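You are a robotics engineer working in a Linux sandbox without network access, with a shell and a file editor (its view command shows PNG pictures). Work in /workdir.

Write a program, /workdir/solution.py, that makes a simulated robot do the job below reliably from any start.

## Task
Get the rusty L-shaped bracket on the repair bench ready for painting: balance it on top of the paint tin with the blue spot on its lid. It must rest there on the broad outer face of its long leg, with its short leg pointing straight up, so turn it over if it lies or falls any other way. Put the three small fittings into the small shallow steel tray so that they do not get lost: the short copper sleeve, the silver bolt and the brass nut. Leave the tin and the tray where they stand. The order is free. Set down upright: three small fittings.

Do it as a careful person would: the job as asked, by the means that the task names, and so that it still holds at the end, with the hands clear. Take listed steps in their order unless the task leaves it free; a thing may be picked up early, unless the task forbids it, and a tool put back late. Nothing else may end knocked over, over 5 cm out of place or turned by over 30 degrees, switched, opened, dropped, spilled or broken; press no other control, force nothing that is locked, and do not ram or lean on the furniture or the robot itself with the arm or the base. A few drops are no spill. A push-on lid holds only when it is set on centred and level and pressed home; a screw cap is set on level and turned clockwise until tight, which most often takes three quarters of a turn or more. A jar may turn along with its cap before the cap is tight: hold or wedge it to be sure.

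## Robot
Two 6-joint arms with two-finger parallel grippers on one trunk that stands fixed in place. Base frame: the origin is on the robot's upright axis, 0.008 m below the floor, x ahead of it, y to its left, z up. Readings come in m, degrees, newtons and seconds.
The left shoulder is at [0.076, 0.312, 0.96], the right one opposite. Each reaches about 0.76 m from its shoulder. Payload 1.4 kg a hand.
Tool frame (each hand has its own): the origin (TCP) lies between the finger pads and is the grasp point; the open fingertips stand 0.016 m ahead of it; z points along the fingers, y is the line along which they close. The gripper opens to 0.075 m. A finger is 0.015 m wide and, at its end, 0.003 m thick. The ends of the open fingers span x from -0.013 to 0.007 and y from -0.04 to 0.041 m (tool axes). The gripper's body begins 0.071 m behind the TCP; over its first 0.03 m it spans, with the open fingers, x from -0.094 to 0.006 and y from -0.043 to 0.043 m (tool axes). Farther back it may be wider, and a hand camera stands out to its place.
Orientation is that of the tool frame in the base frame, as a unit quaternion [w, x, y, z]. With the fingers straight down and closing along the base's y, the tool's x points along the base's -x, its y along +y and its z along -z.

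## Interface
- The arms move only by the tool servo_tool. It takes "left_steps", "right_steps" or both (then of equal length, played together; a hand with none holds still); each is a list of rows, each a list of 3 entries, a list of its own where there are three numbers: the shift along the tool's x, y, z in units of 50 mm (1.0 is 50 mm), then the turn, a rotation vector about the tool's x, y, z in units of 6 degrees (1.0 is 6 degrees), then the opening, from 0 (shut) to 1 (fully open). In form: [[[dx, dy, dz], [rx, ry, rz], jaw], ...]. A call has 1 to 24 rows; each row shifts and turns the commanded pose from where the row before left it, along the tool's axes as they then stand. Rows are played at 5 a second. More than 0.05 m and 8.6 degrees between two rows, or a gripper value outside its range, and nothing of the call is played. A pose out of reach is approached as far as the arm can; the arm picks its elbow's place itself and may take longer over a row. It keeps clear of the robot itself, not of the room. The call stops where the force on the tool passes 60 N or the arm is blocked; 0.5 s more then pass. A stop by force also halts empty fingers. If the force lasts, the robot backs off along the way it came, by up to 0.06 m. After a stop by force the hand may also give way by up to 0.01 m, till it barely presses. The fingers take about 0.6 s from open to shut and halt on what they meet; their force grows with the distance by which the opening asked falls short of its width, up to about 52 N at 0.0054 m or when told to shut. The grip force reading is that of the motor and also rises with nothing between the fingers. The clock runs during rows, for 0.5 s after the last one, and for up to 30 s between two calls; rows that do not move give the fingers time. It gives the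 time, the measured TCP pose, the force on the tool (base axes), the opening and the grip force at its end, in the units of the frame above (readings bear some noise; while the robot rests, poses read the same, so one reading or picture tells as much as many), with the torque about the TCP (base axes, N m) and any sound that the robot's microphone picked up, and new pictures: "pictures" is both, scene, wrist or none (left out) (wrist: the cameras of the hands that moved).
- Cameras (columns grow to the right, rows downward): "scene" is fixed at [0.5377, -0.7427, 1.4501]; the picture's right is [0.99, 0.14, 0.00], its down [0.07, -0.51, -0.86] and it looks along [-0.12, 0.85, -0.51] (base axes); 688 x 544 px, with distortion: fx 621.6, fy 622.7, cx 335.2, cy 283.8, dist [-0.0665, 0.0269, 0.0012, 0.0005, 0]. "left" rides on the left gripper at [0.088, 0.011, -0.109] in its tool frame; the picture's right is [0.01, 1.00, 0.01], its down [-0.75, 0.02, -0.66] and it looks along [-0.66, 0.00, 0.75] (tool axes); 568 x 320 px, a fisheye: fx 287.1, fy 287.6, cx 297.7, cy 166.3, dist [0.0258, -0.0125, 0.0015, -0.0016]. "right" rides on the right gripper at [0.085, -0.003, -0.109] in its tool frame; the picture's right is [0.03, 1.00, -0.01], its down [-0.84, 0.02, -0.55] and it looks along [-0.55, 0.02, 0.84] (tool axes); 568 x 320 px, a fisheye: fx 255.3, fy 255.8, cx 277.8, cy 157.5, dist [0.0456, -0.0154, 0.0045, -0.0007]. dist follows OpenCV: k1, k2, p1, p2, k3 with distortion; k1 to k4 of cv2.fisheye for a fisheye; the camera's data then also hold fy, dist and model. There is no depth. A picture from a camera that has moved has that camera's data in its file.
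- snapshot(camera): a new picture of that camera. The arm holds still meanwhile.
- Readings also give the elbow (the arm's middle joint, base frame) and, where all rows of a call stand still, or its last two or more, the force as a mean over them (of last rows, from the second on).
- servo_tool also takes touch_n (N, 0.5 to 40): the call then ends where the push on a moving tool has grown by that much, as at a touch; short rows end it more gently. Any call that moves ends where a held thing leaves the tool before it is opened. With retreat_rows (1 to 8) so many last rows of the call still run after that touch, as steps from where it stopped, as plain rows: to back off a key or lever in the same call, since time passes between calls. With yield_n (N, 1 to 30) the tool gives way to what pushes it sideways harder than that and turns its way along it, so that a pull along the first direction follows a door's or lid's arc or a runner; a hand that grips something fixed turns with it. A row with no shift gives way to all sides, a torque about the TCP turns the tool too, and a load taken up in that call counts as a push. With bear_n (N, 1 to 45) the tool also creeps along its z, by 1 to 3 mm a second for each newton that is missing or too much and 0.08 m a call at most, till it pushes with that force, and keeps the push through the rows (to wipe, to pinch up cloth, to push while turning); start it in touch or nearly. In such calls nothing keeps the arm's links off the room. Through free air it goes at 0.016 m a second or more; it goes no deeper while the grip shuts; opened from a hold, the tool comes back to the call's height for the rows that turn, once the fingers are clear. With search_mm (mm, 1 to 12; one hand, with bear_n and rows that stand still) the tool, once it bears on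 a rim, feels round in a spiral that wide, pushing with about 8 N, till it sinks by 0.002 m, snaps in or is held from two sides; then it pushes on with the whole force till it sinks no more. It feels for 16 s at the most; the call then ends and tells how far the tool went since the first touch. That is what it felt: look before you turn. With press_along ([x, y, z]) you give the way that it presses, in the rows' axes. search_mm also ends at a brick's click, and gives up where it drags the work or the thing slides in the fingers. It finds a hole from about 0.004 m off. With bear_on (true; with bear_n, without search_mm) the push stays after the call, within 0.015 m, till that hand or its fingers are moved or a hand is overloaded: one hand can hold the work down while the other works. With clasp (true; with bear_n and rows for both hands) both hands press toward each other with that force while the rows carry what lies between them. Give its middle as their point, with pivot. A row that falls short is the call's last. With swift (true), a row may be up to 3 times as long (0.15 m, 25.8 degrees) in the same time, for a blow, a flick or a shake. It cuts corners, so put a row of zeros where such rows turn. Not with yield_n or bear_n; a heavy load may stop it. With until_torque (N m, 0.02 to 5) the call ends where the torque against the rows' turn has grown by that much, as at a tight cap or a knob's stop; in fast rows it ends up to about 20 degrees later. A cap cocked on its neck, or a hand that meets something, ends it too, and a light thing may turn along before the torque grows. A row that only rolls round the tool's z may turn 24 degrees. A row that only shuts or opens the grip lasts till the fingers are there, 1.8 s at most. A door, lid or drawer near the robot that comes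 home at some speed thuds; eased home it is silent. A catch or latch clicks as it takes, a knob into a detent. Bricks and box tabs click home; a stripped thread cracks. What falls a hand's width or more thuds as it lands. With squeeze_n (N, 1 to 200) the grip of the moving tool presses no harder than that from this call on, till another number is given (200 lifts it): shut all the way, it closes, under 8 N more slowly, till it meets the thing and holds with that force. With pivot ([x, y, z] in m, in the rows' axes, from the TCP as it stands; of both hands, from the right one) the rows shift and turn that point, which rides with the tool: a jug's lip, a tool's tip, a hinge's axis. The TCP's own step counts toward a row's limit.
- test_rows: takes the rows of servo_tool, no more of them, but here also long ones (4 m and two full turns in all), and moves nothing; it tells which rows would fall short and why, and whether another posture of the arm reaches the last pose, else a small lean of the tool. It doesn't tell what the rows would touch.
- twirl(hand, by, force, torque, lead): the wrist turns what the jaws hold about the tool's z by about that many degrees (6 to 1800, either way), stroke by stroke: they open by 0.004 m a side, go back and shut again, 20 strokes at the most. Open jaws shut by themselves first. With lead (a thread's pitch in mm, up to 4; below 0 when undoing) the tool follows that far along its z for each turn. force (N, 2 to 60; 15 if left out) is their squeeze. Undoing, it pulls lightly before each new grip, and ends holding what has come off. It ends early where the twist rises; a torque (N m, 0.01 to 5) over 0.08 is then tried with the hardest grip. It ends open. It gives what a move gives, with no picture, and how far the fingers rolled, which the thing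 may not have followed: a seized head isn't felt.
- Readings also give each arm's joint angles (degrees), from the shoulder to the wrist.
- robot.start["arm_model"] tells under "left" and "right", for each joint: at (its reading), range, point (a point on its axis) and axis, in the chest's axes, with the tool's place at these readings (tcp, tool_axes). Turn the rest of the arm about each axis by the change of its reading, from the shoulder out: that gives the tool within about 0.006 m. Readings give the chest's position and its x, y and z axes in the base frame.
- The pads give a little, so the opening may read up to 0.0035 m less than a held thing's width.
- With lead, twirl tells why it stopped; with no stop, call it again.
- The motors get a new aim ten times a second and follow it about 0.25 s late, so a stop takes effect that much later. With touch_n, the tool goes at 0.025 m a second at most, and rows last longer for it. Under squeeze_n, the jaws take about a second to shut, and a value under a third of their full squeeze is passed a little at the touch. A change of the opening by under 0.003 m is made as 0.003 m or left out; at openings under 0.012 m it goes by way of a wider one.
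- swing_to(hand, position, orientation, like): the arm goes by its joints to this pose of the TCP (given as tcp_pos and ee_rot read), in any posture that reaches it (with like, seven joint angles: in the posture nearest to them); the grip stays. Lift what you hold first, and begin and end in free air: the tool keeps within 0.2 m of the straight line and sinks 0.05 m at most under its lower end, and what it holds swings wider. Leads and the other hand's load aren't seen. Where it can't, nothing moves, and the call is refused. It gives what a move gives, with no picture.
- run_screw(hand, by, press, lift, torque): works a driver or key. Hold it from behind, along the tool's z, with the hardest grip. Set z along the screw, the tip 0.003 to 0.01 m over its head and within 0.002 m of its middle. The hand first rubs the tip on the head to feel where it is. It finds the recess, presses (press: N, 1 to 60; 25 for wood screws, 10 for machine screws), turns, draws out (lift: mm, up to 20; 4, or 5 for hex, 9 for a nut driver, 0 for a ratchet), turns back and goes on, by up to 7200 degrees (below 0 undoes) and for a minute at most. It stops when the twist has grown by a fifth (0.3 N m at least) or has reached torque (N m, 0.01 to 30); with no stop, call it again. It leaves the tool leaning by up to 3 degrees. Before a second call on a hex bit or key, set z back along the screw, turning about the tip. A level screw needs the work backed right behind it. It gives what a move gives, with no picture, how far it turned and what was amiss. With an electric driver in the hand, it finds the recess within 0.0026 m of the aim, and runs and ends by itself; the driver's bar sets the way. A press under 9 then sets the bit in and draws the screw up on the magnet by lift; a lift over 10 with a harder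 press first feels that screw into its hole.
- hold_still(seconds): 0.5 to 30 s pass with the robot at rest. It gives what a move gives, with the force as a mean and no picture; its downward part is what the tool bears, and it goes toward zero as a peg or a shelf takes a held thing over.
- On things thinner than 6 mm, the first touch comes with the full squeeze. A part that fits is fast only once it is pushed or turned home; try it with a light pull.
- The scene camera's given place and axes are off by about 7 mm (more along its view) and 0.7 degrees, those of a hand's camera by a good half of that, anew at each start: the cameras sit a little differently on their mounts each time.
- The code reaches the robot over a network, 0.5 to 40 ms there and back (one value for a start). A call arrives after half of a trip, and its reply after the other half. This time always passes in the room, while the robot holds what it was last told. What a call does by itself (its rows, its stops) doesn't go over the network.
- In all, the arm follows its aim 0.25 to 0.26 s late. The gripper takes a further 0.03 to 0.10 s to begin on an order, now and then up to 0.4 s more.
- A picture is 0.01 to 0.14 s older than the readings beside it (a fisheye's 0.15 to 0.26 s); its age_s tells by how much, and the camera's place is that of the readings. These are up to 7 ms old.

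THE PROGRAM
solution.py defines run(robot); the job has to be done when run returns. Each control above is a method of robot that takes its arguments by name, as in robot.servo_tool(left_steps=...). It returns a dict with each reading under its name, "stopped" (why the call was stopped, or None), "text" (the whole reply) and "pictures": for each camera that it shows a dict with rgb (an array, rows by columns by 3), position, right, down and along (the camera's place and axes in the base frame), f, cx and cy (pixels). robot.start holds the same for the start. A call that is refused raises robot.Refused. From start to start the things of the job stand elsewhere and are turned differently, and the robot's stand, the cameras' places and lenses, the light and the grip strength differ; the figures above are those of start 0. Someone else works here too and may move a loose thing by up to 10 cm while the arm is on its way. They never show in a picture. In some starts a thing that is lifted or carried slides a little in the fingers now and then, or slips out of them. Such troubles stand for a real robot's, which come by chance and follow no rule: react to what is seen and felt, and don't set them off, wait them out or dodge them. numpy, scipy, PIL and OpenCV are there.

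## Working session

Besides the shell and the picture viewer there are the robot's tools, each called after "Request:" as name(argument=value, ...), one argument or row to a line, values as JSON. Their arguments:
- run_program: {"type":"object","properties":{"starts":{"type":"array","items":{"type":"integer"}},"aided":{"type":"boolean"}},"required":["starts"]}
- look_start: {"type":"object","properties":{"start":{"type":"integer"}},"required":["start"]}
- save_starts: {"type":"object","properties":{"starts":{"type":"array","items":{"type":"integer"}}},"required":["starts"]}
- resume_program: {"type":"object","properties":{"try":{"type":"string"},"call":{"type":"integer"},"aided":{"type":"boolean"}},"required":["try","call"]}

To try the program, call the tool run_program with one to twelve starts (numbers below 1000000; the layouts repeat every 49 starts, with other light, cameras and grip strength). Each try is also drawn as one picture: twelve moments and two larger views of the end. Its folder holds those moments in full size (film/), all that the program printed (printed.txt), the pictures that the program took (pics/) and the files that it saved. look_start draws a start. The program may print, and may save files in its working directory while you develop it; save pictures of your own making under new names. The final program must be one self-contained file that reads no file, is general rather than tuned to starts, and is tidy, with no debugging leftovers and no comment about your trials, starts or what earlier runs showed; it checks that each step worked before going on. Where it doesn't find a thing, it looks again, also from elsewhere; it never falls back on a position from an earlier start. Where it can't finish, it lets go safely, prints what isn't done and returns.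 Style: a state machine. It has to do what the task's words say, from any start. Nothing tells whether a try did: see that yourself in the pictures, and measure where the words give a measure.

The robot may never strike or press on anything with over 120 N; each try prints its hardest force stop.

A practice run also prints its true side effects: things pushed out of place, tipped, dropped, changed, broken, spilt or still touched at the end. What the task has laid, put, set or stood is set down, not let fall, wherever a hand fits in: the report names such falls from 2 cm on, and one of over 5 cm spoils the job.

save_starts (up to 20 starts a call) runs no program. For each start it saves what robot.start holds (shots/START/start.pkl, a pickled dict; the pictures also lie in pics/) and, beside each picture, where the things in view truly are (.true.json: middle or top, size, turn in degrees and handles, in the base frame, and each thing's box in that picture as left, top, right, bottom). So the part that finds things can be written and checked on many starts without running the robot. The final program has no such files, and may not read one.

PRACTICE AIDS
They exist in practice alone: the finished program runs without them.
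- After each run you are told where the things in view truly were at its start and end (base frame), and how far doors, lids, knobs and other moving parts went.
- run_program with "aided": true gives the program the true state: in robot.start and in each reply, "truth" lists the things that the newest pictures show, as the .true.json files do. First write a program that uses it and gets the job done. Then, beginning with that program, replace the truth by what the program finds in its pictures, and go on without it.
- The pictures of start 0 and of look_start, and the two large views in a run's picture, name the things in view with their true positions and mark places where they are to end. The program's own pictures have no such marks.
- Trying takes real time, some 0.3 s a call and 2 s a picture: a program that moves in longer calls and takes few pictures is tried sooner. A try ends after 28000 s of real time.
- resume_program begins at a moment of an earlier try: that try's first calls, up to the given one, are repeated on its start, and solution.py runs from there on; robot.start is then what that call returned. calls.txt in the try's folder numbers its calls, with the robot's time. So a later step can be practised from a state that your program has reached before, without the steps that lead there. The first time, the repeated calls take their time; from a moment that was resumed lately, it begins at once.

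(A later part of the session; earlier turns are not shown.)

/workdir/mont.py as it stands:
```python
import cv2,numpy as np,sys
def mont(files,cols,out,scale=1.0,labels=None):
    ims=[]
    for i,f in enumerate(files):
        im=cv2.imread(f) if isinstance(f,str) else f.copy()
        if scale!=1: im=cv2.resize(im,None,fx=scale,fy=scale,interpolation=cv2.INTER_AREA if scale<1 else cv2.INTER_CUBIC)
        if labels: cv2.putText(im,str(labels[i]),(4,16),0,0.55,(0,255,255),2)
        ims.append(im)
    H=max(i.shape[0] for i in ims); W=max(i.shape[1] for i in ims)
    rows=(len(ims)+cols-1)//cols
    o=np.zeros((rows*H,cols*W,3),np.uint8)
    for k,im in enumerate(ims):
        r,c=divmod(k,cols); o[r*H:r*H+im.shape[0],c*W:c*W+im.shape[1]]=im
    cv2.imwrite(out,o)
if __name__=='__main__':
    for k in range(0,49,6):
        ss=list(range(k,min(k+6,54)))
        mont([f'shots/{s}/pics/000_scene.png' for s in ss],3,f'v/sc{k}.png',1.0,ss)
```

View /workdir/v/sc0.png

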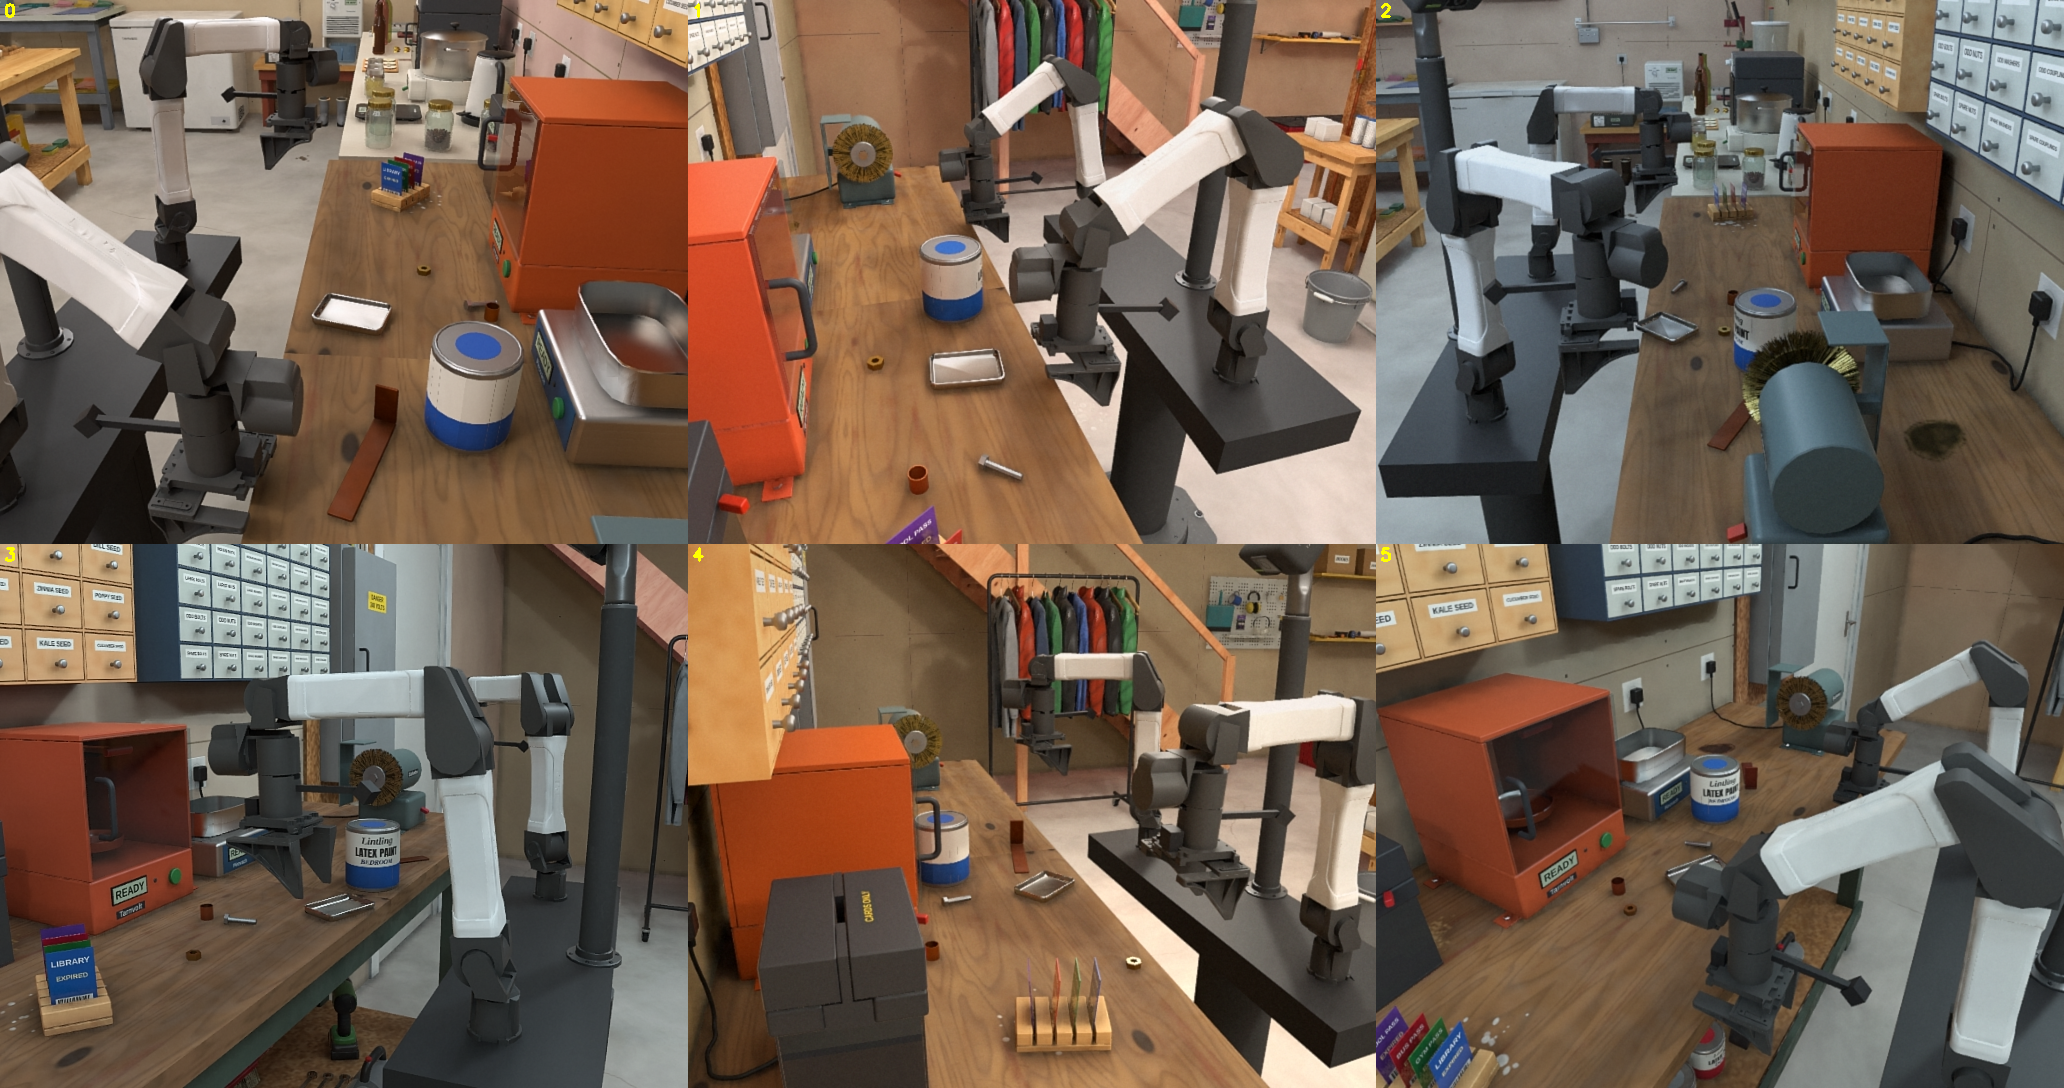

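View /workdir/v/sc6.png

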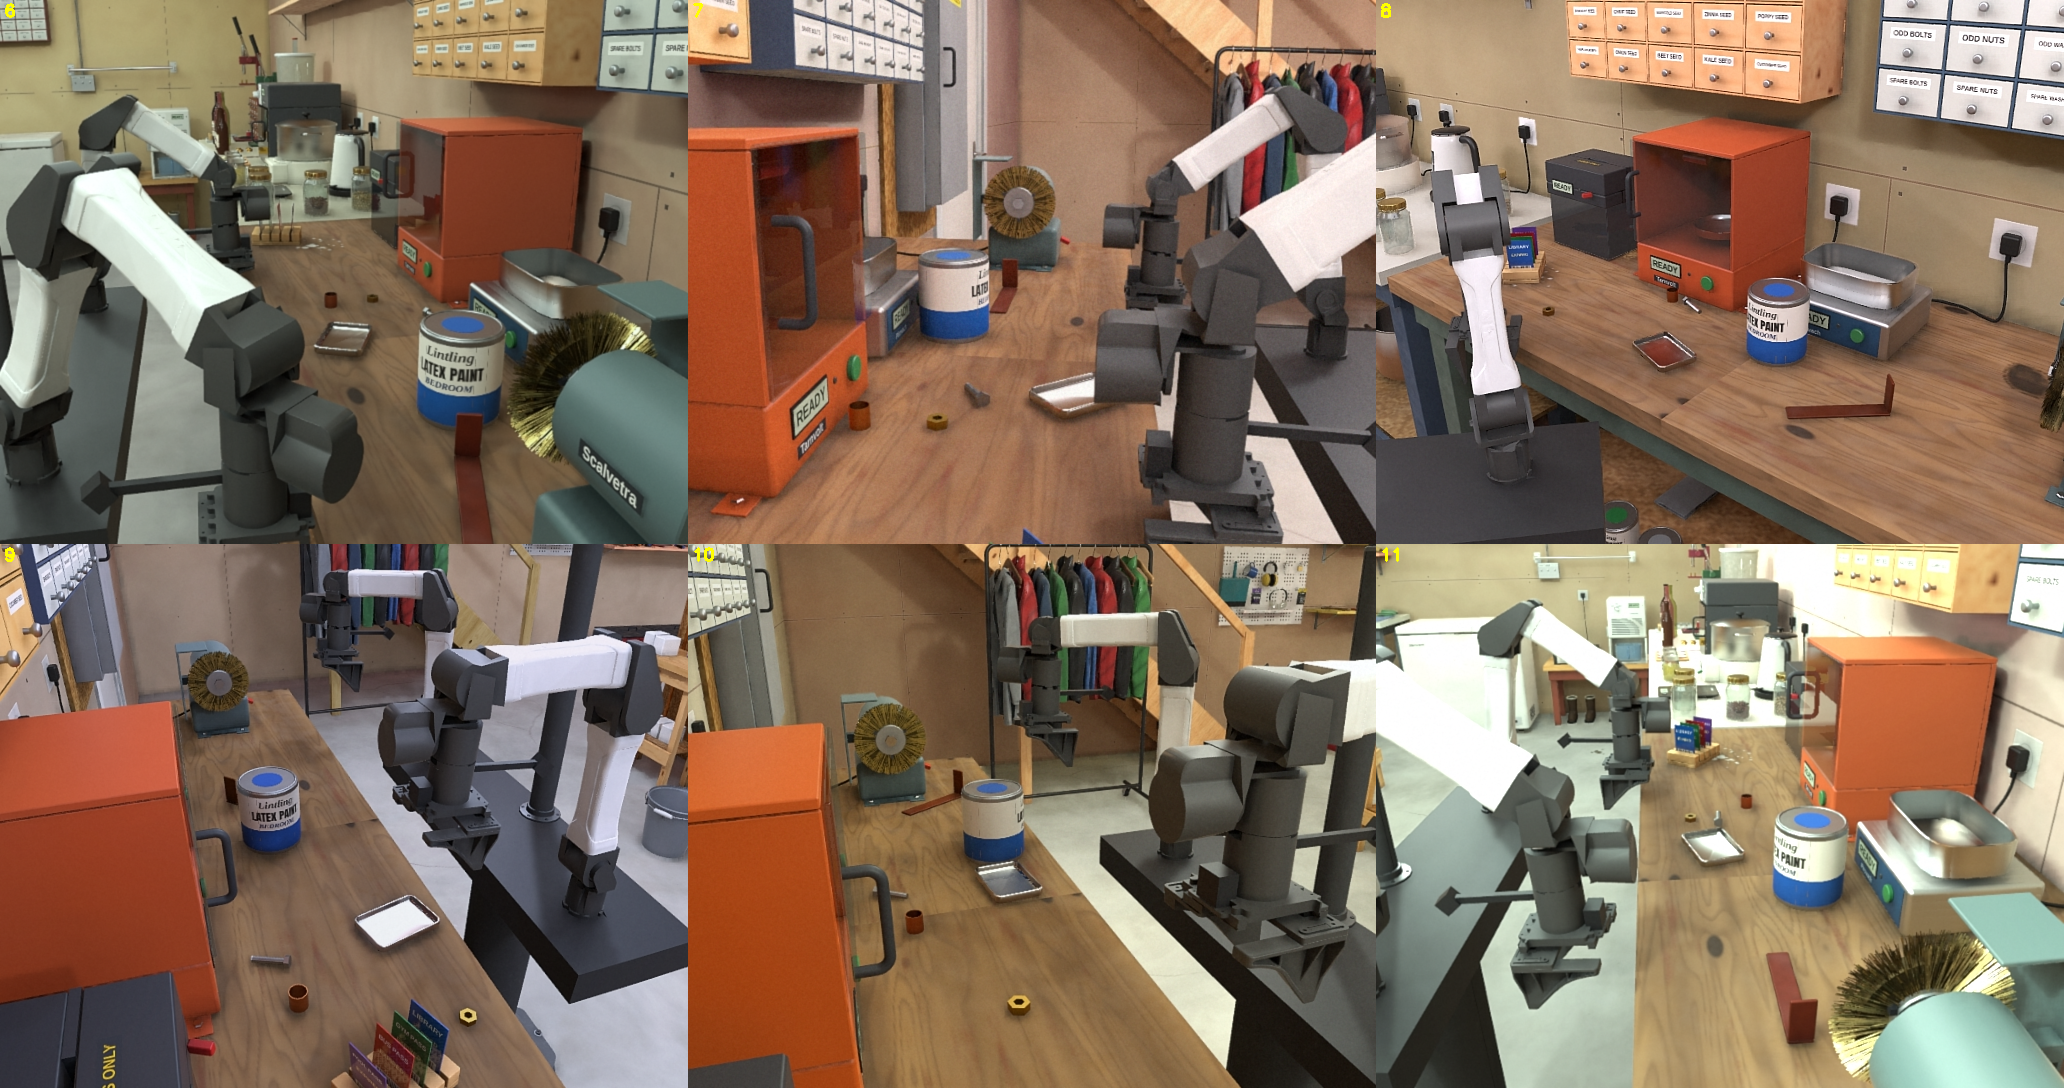

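View /workdir/v/sc12.png

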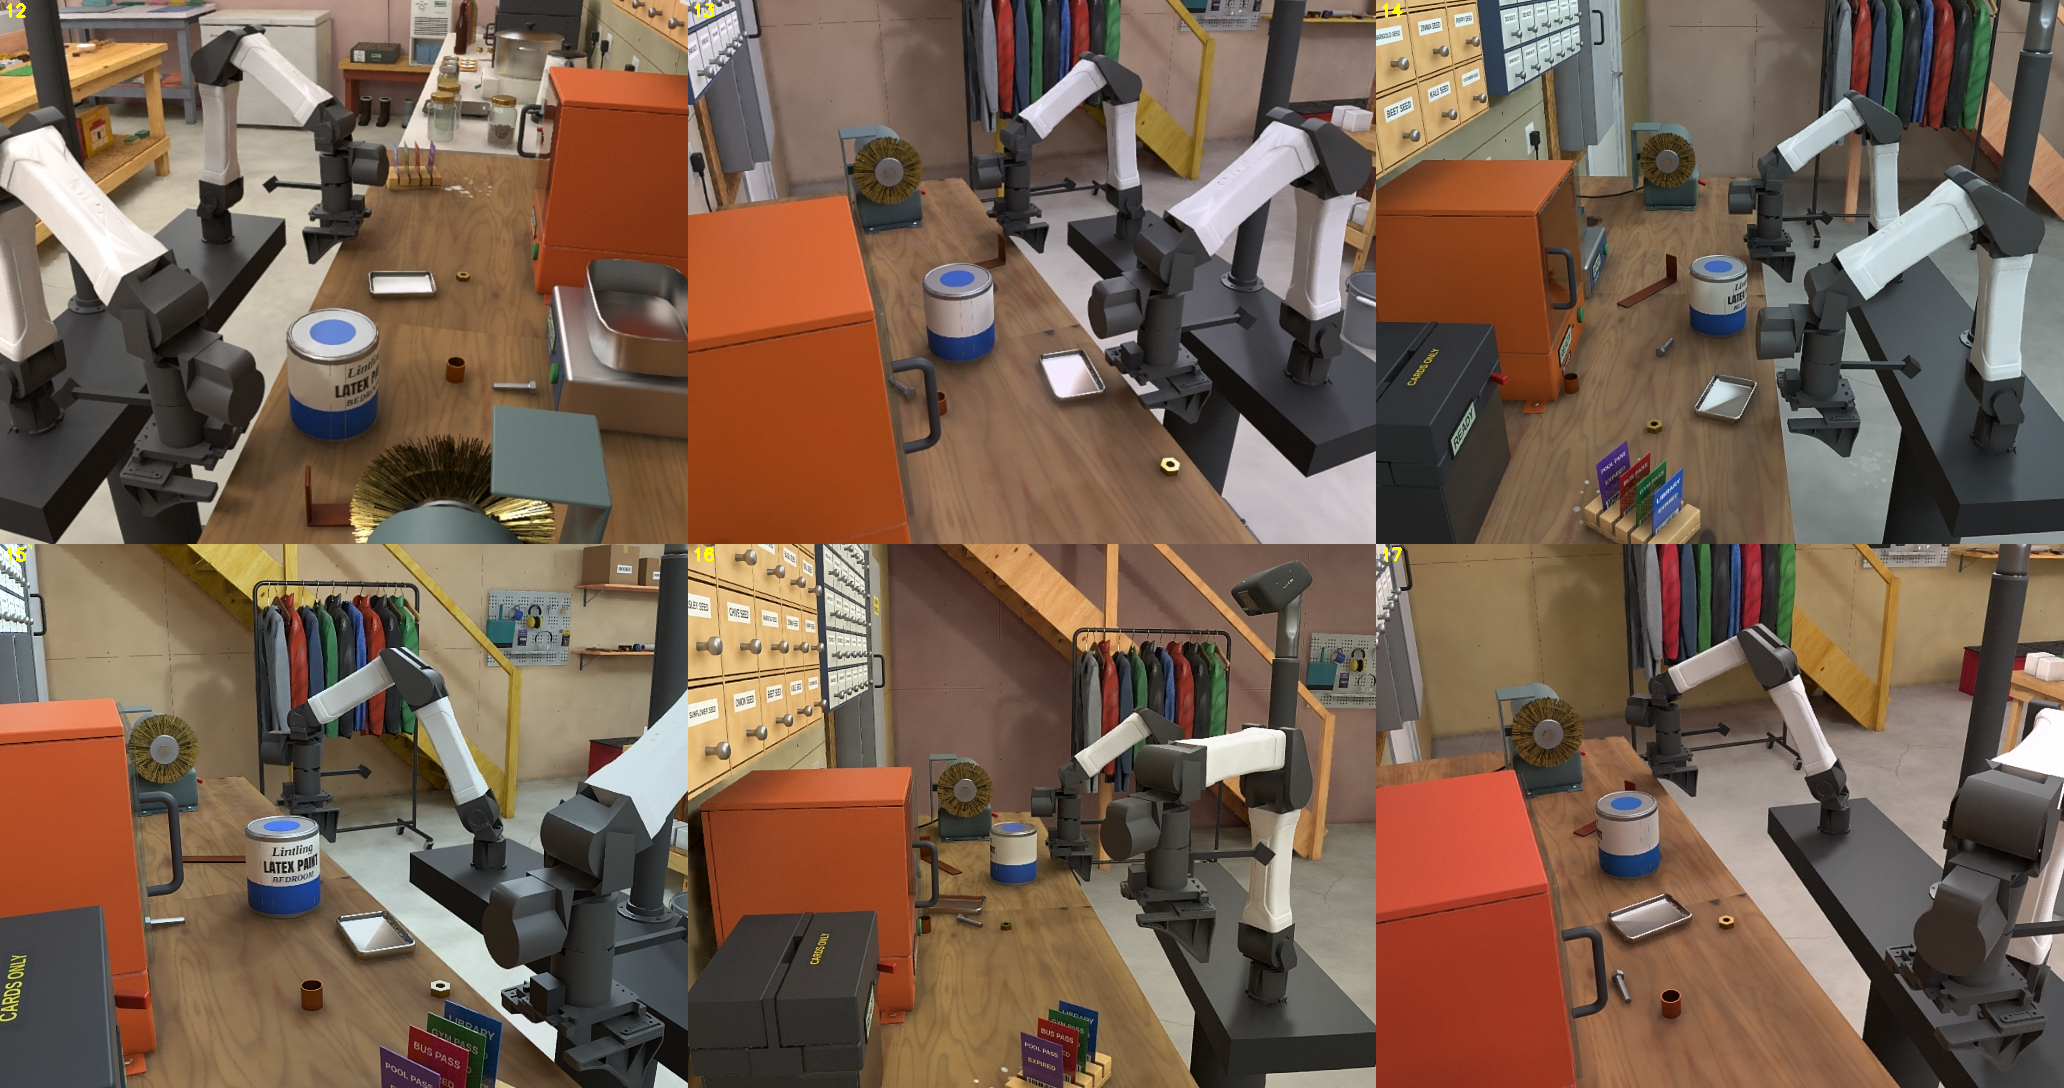

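View /workdir/v/sc30.png

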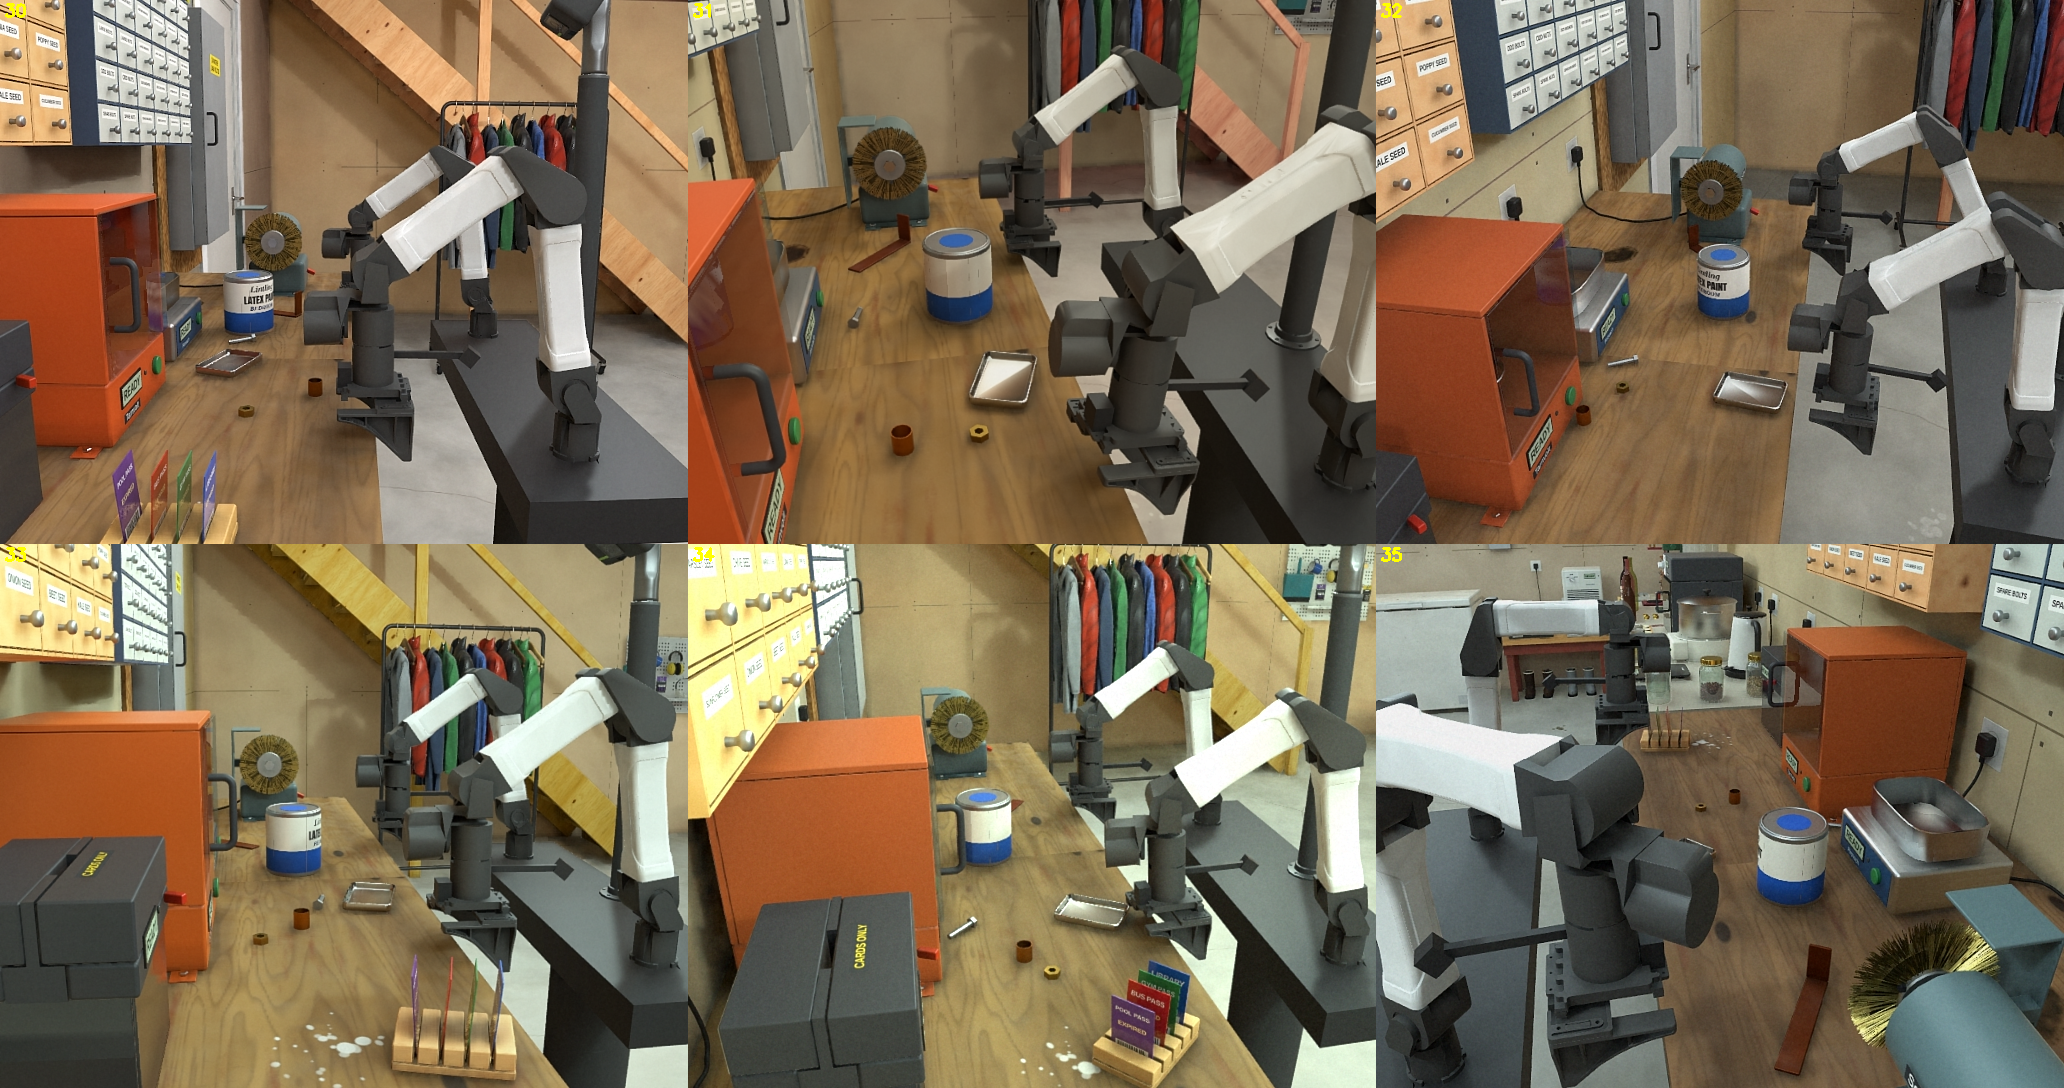

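```bash
cd /workdir; python3 - <<'E'
import json,numpy as np,glob
for s in range(49):
    T={}
    for c in ['scene','left','right']:
        for x in json.load(open(f'shots/{s}/pics/000_{c}.true.json'))['things']:
            if 'centre' in x: T[x['name']]=x
    o=[str(s)]
    for nm,sh in [('wire wheel','ww'),('paint shaker start button','psb'),('paint shaker door','psd'),('ultrasonic cleaner start button','ub'),('card stand','cs')]:
        if nm in T:
            x=T[nm]
            a=x.get('axis')
            o.append(f"{sh}{x['centre'][:2]}"+(f"{np.degrees(np.arctan2(a[1],a[0])):.0f}" if a and abs(a[2])<0.9 else ''))
    print(' '.join(o))
    if s==8: 
        for k,v in T.items(): 
            if 'shak' in k or 'ultra' in k: print(v)
E
```

```text
0 ww[0.638, -0.505]-86 cs[0.501, 0.569]
1 ww[0.623, -0.497]-89 psb[0.713, 0.19]1 cs[0.568, 0.595]
2 ww[0.533, -0.544]-93 psb[0.677, 0.134]-3 psd[0.679, 0.208] cs[0.558, 0.602]
3 ww[0.543, -0.556]-92 psb[0.676, 0.124]-2 psd[0.677, 0.199] cs[0.537, 0.528]
4 ww[0.531, -0.777]-93 ub[0.665, -0.429]-3 cs[0.552, 0.341]
5 ww[0.594, -0.566]-92 cs[0.621, 0.574]
6 ww[0.624, -0.591]-89 cs[0.485, 0.56]
7 ub[0.722, -0.234]0 cs[0.493, 0.494]
8 cs[0.689, -0.284]
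9 ww[0.571, -0.502]-89 psb[0.666, 0.185]1 psd[0.663, 0.259] cs[0.496, 0.548]
10 ww[0.565, -0.613]-91 psb[0.683, 0.07]-1 psd[0.682, 0.144] cs[0.464, 0.53]
11 cs[0.483, 0.518]
12 ww[0.625, -0.503]-87 psb[0.694, 0.187]3 cs[0.422, 0.584]
13 ww[0.602, -0.412]-91 cs[0.493, 0.666]
14 ub[0.718, -0.296]-3 cs[0.593, 0.495]
15 ww[0.601, -0.736]-92 cs[0.536, 0.349]
16 ww[0.611, -0.478]-84 ub[0.69, -0.113]6 cs[0.433, 0.604]
17 ww[0.633, -0.493]-83 cs[0.399, 0.669]
18 ww[0.646, -0.474]-87 psb[0.709, 0.216]3 cs[0.523, 0.669]
19 cs[0.591, 0.378]
20 ww[0.607, -0.515]-86 cs[0.395, 0.608]
21 ww[0.579, -0.43]-94 psb[0.733, 0.246]-4 cs[0.529, 0.643]
22 cs[0.512, 0.521]
23 ww[0.514, -0.635]-96 psd[0.696, 0.11] cs[0.5, 0.526]
24 ub[0.706, -0.393]2 cs[0.443, 0.397]
25 ww[0.621, -0.515]-86 ub[0.71, -0.153]4 cs[0.51, 0.55]
26 ww[0.597, -0.499]-89 ub[0.704, -0.142]1 cs[0.488, 0.557]
27 cs[0.53, 0.473]
28 ww[0.732, -0.62]-87 cs[0.574, 0.445]
29 ww[0.607, -0.421]-93 psb[0.747, 0.258]-3
30 ww[0.561, -0.529]-92 psb[0.688, 0.152]-2 ub[0.687, -0.178]-2 cs[0.565, 0.574]
31 ww[0.609, -0.458]-88 psb[0.697, 0.229]2 psd[0.693, 0.303] cs[0.443, 0.66]
32 ww[0.723, -0.285]-85
33 ww[0.636, -0.529]-88 psb[0.715, 0.16]2 cs[0.444, 0.582]
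34 ww[0.638, -0.549]-87 psb[0.708, 0.14]3 cs[0.461, 0.518]
35 ww[0.572, -0.492]-92 psb[0.7, 0.189]-2 psd[0.701, 0.263] cs[0.472, 0.591]
36 cs[0.49, 0.47]
37 ww[0.654, -0.497]-84 cs[0.478, 0.662]
38 ww[0.527, -0.644]-95 psd[0.696, 0.103] cs[0.562, 0.505]
39 ww[0.589, -0.62]-93 cs[0.565, 0.43]
40 ww[0.654, -0.487]-95 psb[0.812, 0.188]-5 cs[0.613, 0.68]
41 ww[0.545, -0.499]-97 psd[0.74, 0.242]
42 ww[0.603, -0.559]-89 psb[0.703, 0.127]1 ub[0.715, -0.203]1 cs[0.472, 0.587]
43 ww[0.532, -0.593]-96 psd[0.713, 0.152] cs[0.547, 0.468]
44 ub[0.743, -0.328]6 cs[0.459, 0.357]
45 cs[0.533, 0.552]
46 ww[0.553, -0.498]-92 psb[0.688, 0.182]-2 psd[0.689, 0.256] cs[0.465, 0.605]
47 ww[0.611, -0.603]-91 cs[0.574, 0.557]
48 ww[0.521, -0.606]-94 psd[0.677, 0.144] cs[0.525, 0.457]
```

```bash
cd /workdir
python3 - <<'E'
import json,numpy as np,pickle
for s in range(49):
    T={}
    for c in ['scene','left','right']:
        for x in json.load(open(f'shots/{s}/pics/000_{c}.true.json'))['things']:
            if 'centre' in x: T[x['name']]=x['centre']
            elif x['name'] not in T: T[x['name']]=x['top']
    o=[f'{s:2d}']
    for nm,sh in [('rusty bracket','brk'),('bedroom paint tin','tin'),('drip tray','tray'),('large bolt','bolt'),('large brass nut','nut'),('large coupling','slv')]:
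        p=np.array(T[nm][:2])
        o.append(f"{sh} {100*np.hypot(*(p-[0.06,0.3])):.0f}/{100*np.hypot(*(p-[0.06,-0.3])):.0f}")
    print('  '.join(o))
from scipy.spatial.transform import Rotation as Ro
A=[]
for s in range(60):
    d=pickle.load(open(f'shots/{s}/start.pkl','rb'))
    for h in ['left','right']:
        q=d[h+'_ee_rot'];R=Ro.from_quat(q[1:]+q[:1]).as_matrix();p=d['pictures'][h]
        A.append(np.r_[R.T@(p['position']-d[h+'_tcp_pos']),R.T@p['along']])
A=np.array(A);print(A.mean(0),A.min(0),A.max(0))
E
```

```text
 0  brk 69/45  tin 71/58  tray 45/54  bolt 62/74  nut 50/74  slv 64/73
 1  brk 59/41  tin 49/55  tray 43/69  bolt 44/85  nut 57/74  slv 54/90
 2  brk 81/42  tin 71/48  tray 50/37  bolt 39/52  nut 59/45  slv 53/55
 3  brk 69/34  tin 53/37  tray 41/47  bolt 47/65  nut 44/76  slv 53/70
 4  brk 64/36  tin 72/54  tray 52/42  bolt 65/57  nut 34/62  slv 64/73
 5  brk 89/60  tin 73/60  tray 54/62  bolt 63/61  nut 55/75  slv 61/76
 6  brk 96/54  tin 85/55  tray 60/49  bolt 71/68  nut 59/67  slv 52/59
 7  brk 87/55  tin 77/61  tray 48/52  bolt 58/63  nut 58/70  slv 65/77
 8  brk 110/50  tin 107/49  tray 88/33  bolt 101/51  nut 77/42  slv 100/52
 9  brk 69/48  tin 56/56  tray 34/68  bolt 53/81  nut 37/85  slv 52/87
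10  brk 99/52  tin 70/37  tray 61/40  bolt 74/57  nut 48/62  slv 66/58
11  brk 85/55  tin 74/64  tray 54/57  bolt 50/66  nut 45/62  slv 54/75
12  brk 84/50  tin 67/41  tray 47/58  bolt 75/64  nut 54/69  slv 69/56
13  brk 65/45  tin 56/64  tray 39/65  bolt 64/77  nut 37/81  slv 59/78
14  brk 72/58  tin 52/51  tray 42/68  bolt 56/64  nut 53/80  slv 67/83
15  brk 86/51  tin 64/47  tray 48/48  bolt 77/64  nut 39/58  slv 54/66
16  brk 84/60  tin 64/44  tray 62/62  bolt 55/64  nut 48/60  slv 62/72
17  brk 81/48  tin 65/47  tray 53/55  bolt 52/69  nut 42/48  slv 46/69
18  brk 72/49  tin 58/50  tray 52/58  bolt 57/73  nut 31/65  slv 60/84
19  brk 71/46  tin 75/68  tray 50/66  bolt 71/72  nut 62/74  slv 68/78
20  brk 87/48  tin 61/48  tray 48/56  bolt 75/61  nut 34/56  slv 63/62
21  brk 70/48  tin 51/49  tray 43/62  bolt 57/75  nut 42/74  slv 52/74
22  brk 76/53  tin 57/48  tray 45/60  bolt 64/64  nut 53/83  slv 55/80
23  brk 79/53  tin 51/43  tray 39/67  bolt 62/61  nut 59/83  slv 49/81
24  brk 72/40  tin 66/52  tray 48/49  bolt 59/65  nut 57/76  slv 61/82
25  brk 70/44  tin 63/57  tray 43/51  bolt 55/60  nut 47/75  slv 54/66
26  brk 71/54  tin 59/65  tray 39/64  bolt 54/77  nut 55/85  slv 55/90
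27  brk 85/63  tin 50/50  tray 52/73  bolt 56/82  nut 66/70  slv 60/87
28  brk 91/61  tin 72/60  tray 49/59  bolt 75/72  nut 46/73  slv 56/67
29  brk 82/64  tin 68/48  tray 50/58  bolt 64/79  nut 60/82  slv 51/77
30  brk 84/50  tin 75/53  tray 61/62  bolt 68/56  nut 48/71  slv 40/59
31  brk 86/58  tin 59/48  tray 43/57  bolt 72/64  nut 44/67  slv 53/74
32  brk 83/65  tin 64/64  tray 45/72  bolt 69/87  nut 66/90  slv 70/99
33  brk 91/67  tin 66/56  tray 45/56  bolt 53/64  nut 59/81  slv 53/73
34  brk 78/49  tin 67/60  tray 41/63  bolt 62/79  nut 49/81  slv 52/79
35  brk 80/45  tin 65/56  tray 45/48  bolt 69/77  nut 44/68  slv 51/74
36  brk 85/59  tin 63/58  tray 48/54  bolt 68/75  nut 42/71  slv 56/65
37  brk 69/48  tin 65/60  tray 41/51  bolt 51/69  nut 35/58  slv 60/69
38  brk 80/50  tin 60/45  tray 47/53  bolt 61/59  nut 49/74  slv 61/84
39  brk 74/37  tin 69/49  tray 48/47  bolt 61/56  nut 44/67  slv 50/71
40  brk 75/60  tin 76/73  tray 49/69  bolt 73/83  nut 46/78  slv 74/89
41  brk 83/54  tin 65/49  tray 45/49  bolt 39/69  nut 59/65  slv 63/75
42  brk 57/47  tin 57/65  tray 38/56  bolt 55/79  nut 44/85  slv 61/92
43  brk 65/37  tin 48/47  tray 40/62  bolt 59/57  nut 58/81  slv 57/60
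44  brk 79/57  tin 66/43  tray 47/47  bolt 61/57  nut 46/59  slv 54/72
45  brk 82/54  tin 63/50  tray 47/53  bolt 61/63  nut 38/67  slv 50/70
46  brk 78/51  tin 64/56  tray 47/48  bolt 63/72  nut 38/66  slv 61/85
47  brk 96/51  tin 84/50  tray 70/52  bolt 70/67  nut 52/47  slv 58/61
48  brk 58/30  tin 65/48  tray 47/40  bolt 57/62  nut 52/68  slv 64/65
[ 0.08282046 -0.00094554 -0.10640751 -0.60423395 -0.00503649  0.79213736] [ 0.07487893 -0.01524781 -0.10993388 -0.67291037 -0.13015771  0.73641582] [ 0.0889879   0.01305576 -0.10161329 -0.53688918  0.12603965  0.83859597]
```

```bash
cd /workdir; python3 - <<'E'
import cv2
from mont import mont
def crop(s,x0,y0,w,h,k):
    im=cv2.imread(f'shots/{s}/pics/000_scene.png')[y0:y0+h,x0:x0+w]
    return cv2.resize(im,None,fx=k,fy=k,interpolation=cv2.INTER_CUBIC)
import numpy as np
ims=[crop(31,340,220,260,290,2.4),crop(10,430,110,258,340,2.1),crop(11,40,180,260,300,2.4)]
ims=[(255*(i/255.)**0.7).astype(np.uint8) for i in ims]
mont(ims,3,'v/a.png')
E
```

```text
(no output)
```

View /workdir/v/a.png

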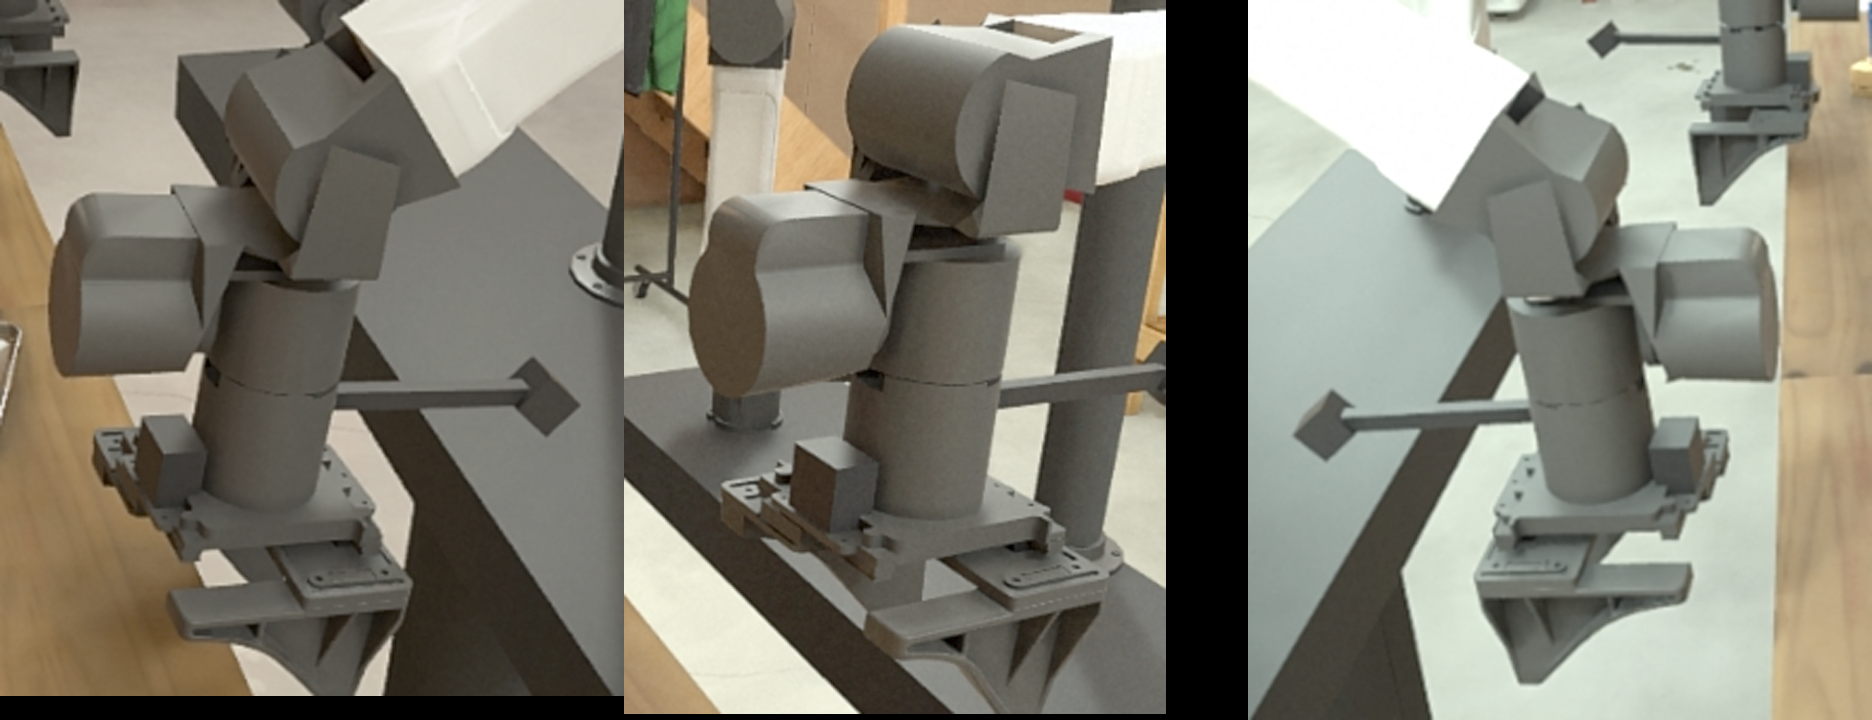

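```bash
cd /workdir; cat > xlib.py <<'E'
import numpy as np, pickle, time
from scipy.spatial.transform import Rotation as Ro
def q2R(q): return Ro.from_quat([q[1],q[2],q[3],q[0]]).as_matrix()
def R2q(R):
    q=Ro.from_matrix(R).as_quat(); return [float(q[3]),float(q[0]),float(q[1]),float(q[2])]
def toolR(yaw,pitch,roll=0):
    return (Ro.from_euler('z',yaw,degrees=True)*Ro.from_euler('y',180-pitch,degrees=True)*Ro.from_euler('z',roll,degrees=True)).as_matrix()
LOG=[]
class H:
    def __init__(s,robot,side):
        s.r=robot;s.side=side;s.last=robot.start;s.cp,s.cR=s.p.copy(),s.R.copy()
    @property
    def p(s): return np.array(s.last[s.side+'_tcp_pos'])
    @property
    def R(s): return q2R(s.last[s.side+'_ee_rot'])
    def rec(s,tag):
        d=dict(s.last);d['tag']=tag;d['side']=s.side;d['cp']=s.cp.copy();d['cR']=s.cR.copy();LOG.append(d)
        e=Ro.from_matrix(s.R@s.cR.T).as_rotvec(degrees=True)
        print(tag,s.side,'t',s.last['time_s'],'p',s.p,'err mm',np.round((s.p-s.cp)*1000,1),'deg',np.round(e,1),'F',s.last[s.side+'_ft_force'],'w',s.last[s.side+'_grip_width'],s.last['stopped'])
    def go(s,p,R=None,jaw=1,step=0.03,hold=0,tag='',**kw):
        p=np.array(p,float);R=s.cR if R is None else R
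        rv=Ro.from_matrix(s.cR.T@R).as_rotvec()
        n=max(1,int(np.ceil(max(np.linalg.norm(p-s.cp)/step,np.degrees(np.linalg.norm(rv))/6))))
        rows=[]
        for i in range(n):
            Ri=s.cR@Ro.from_rotvec(rv*i/n).as_matrix()
            rows.append([list(map(float,Ri.T@(p-s.cp)/n/0.05)),list(map(float,np.degrees(rv)/n/6)),jaw])
        rows+=[[[0,0,0],[0,0,0],jaw]]*hold
        pics=kw.pop('pictures',None)
        while rows:
            k=dict(kw)
            if len(rows)<=24 and pics: k['pictures']=pics
            s.last=s.r.servo_tool(**{s.side+'_steps':rows[:24]},**k);rows=rows[24:]
            if s.last['stopped']: break
        s.cp,s.cR=p,R
        s.rec(tag)
        return s.last
def save(): pickle.dump(LOG,open('log.pkl','wb'))
E
cat > x1.py <<'E'
def run(robot):
    import os
    print(os.getcwd(), [a for a in dir(robot) if not a.startswith('_')])
    LOG.append(dict(robot.start,tag='start'))
    L=H(robot,'left');Rr=H(robot,'right')
    for i in range(3): L.go(L.cp,tag='zero')
    for h,sg in ((L,1),(Rr,-1)):
        h.go([h.p[0],h.p[1],1.04],tag='up')
        h.go([0.36,0.3*sg,1.12],toolR(0,20),hold=2,pictures='both',tag='v')
        h.go([0.36,0.2*sg,1.12],toolR(0,20),hold=2,pictures='wrist',tag='v')
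        h.go([0.36,0.1*sg,1.12],toolR(0,20),hold=2,pictures='wrist',tag='v')
        h.go([0.45,0.1*sg,1.10],toolR(-20*sg,20),hold=2,pictures='wrist',tag='v')
        h.go([0.50,0.2*sg,1.10],toolR(0,25),hold=2,pictures='wrist',tag='v')
        h.go([0.50,0.3*sg,1.08],toolR(0,20),hold=2,pictures='wrist',tag='v')
        h.go([0.56,0.2*sg,1.08],toolR(-10*sg,40),hold=2,pictures='both',tag='v')
        h.go([0.42,0.2*sg,1.08],toolR(-10*sg,40),hold=2,pictures='wrist',tag='v')
        h.go([0.40,0.2*sg,1.06],toolR(-10*sg,5),hold=2,pictures='wrist',tag='v')
        h.go([0.45,0.2*sg,1.08],toolR(-10*sg,20,45),hold=2,pictures='wrist',tag='v')
        h.go([0.45,0.2*sg,1.08],toolR(-10*sg,20,-45),hold=2,pictures='wrist',tag='v')
        if sg==1:
            h.go([0.50,0.24,1.0],toolR(-10,30),hold=2,pictures='wrist',tag='v')
            h.go([0.54,0.24,0.97],toolR(-10,35),hold=2,pictures='wrist',tag='v')
            h.go([0.60,0.15,0.98],toolR(-15,45),hold=2,pictures='wrist',tag='v')
            h.go([0.44,0.09,0.98],toolR(-30,30),hold=2,pictures='wrist',tag='v')
            h.go([0.50,0.33,0.96],toolR(0,30),jaw=0.5,hold=2,pictures='both',tag='v')
            r=h.go([0.50,0.33,0.89],jaw=0.5,step=0.004,touch_n=4,pictures='both',tag='touch')
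            print(r['text'])
            h.go(h.cp,jaw=0.5,tag='zero')
            h.cp=h.p.copy()
            h.go(h.cp+[0,0,0.03],jaw=0.5,tag='up')
            h.go([0.60,0.33,1.0],toolR(0,70),jaw=0,hold=2,pictures='both',tag='v')
            r=h.go([0.60,0.33,0.91],jaw=0,step=0.004,touch_n=4,pictures='both',tag='touchcam')
            print(r['text'])
            h.cp=h.p.copy()
            h.go(h.cp+[0,0,0.05],jaw=0,tag='up')
        h.go([0.30,0.4*sg,1.12],toolR(0,20),tag='park')
    r=robot.snapshot(camera='scene'); print(r.keys(), r['text'])
    r=robot.test_rows(left_steps=[[[-12,0,0],[0,0,0],1]]); print(r)
    save()
E
cat xlib.py x1.py > solution.py
```

```text
(no output)
```

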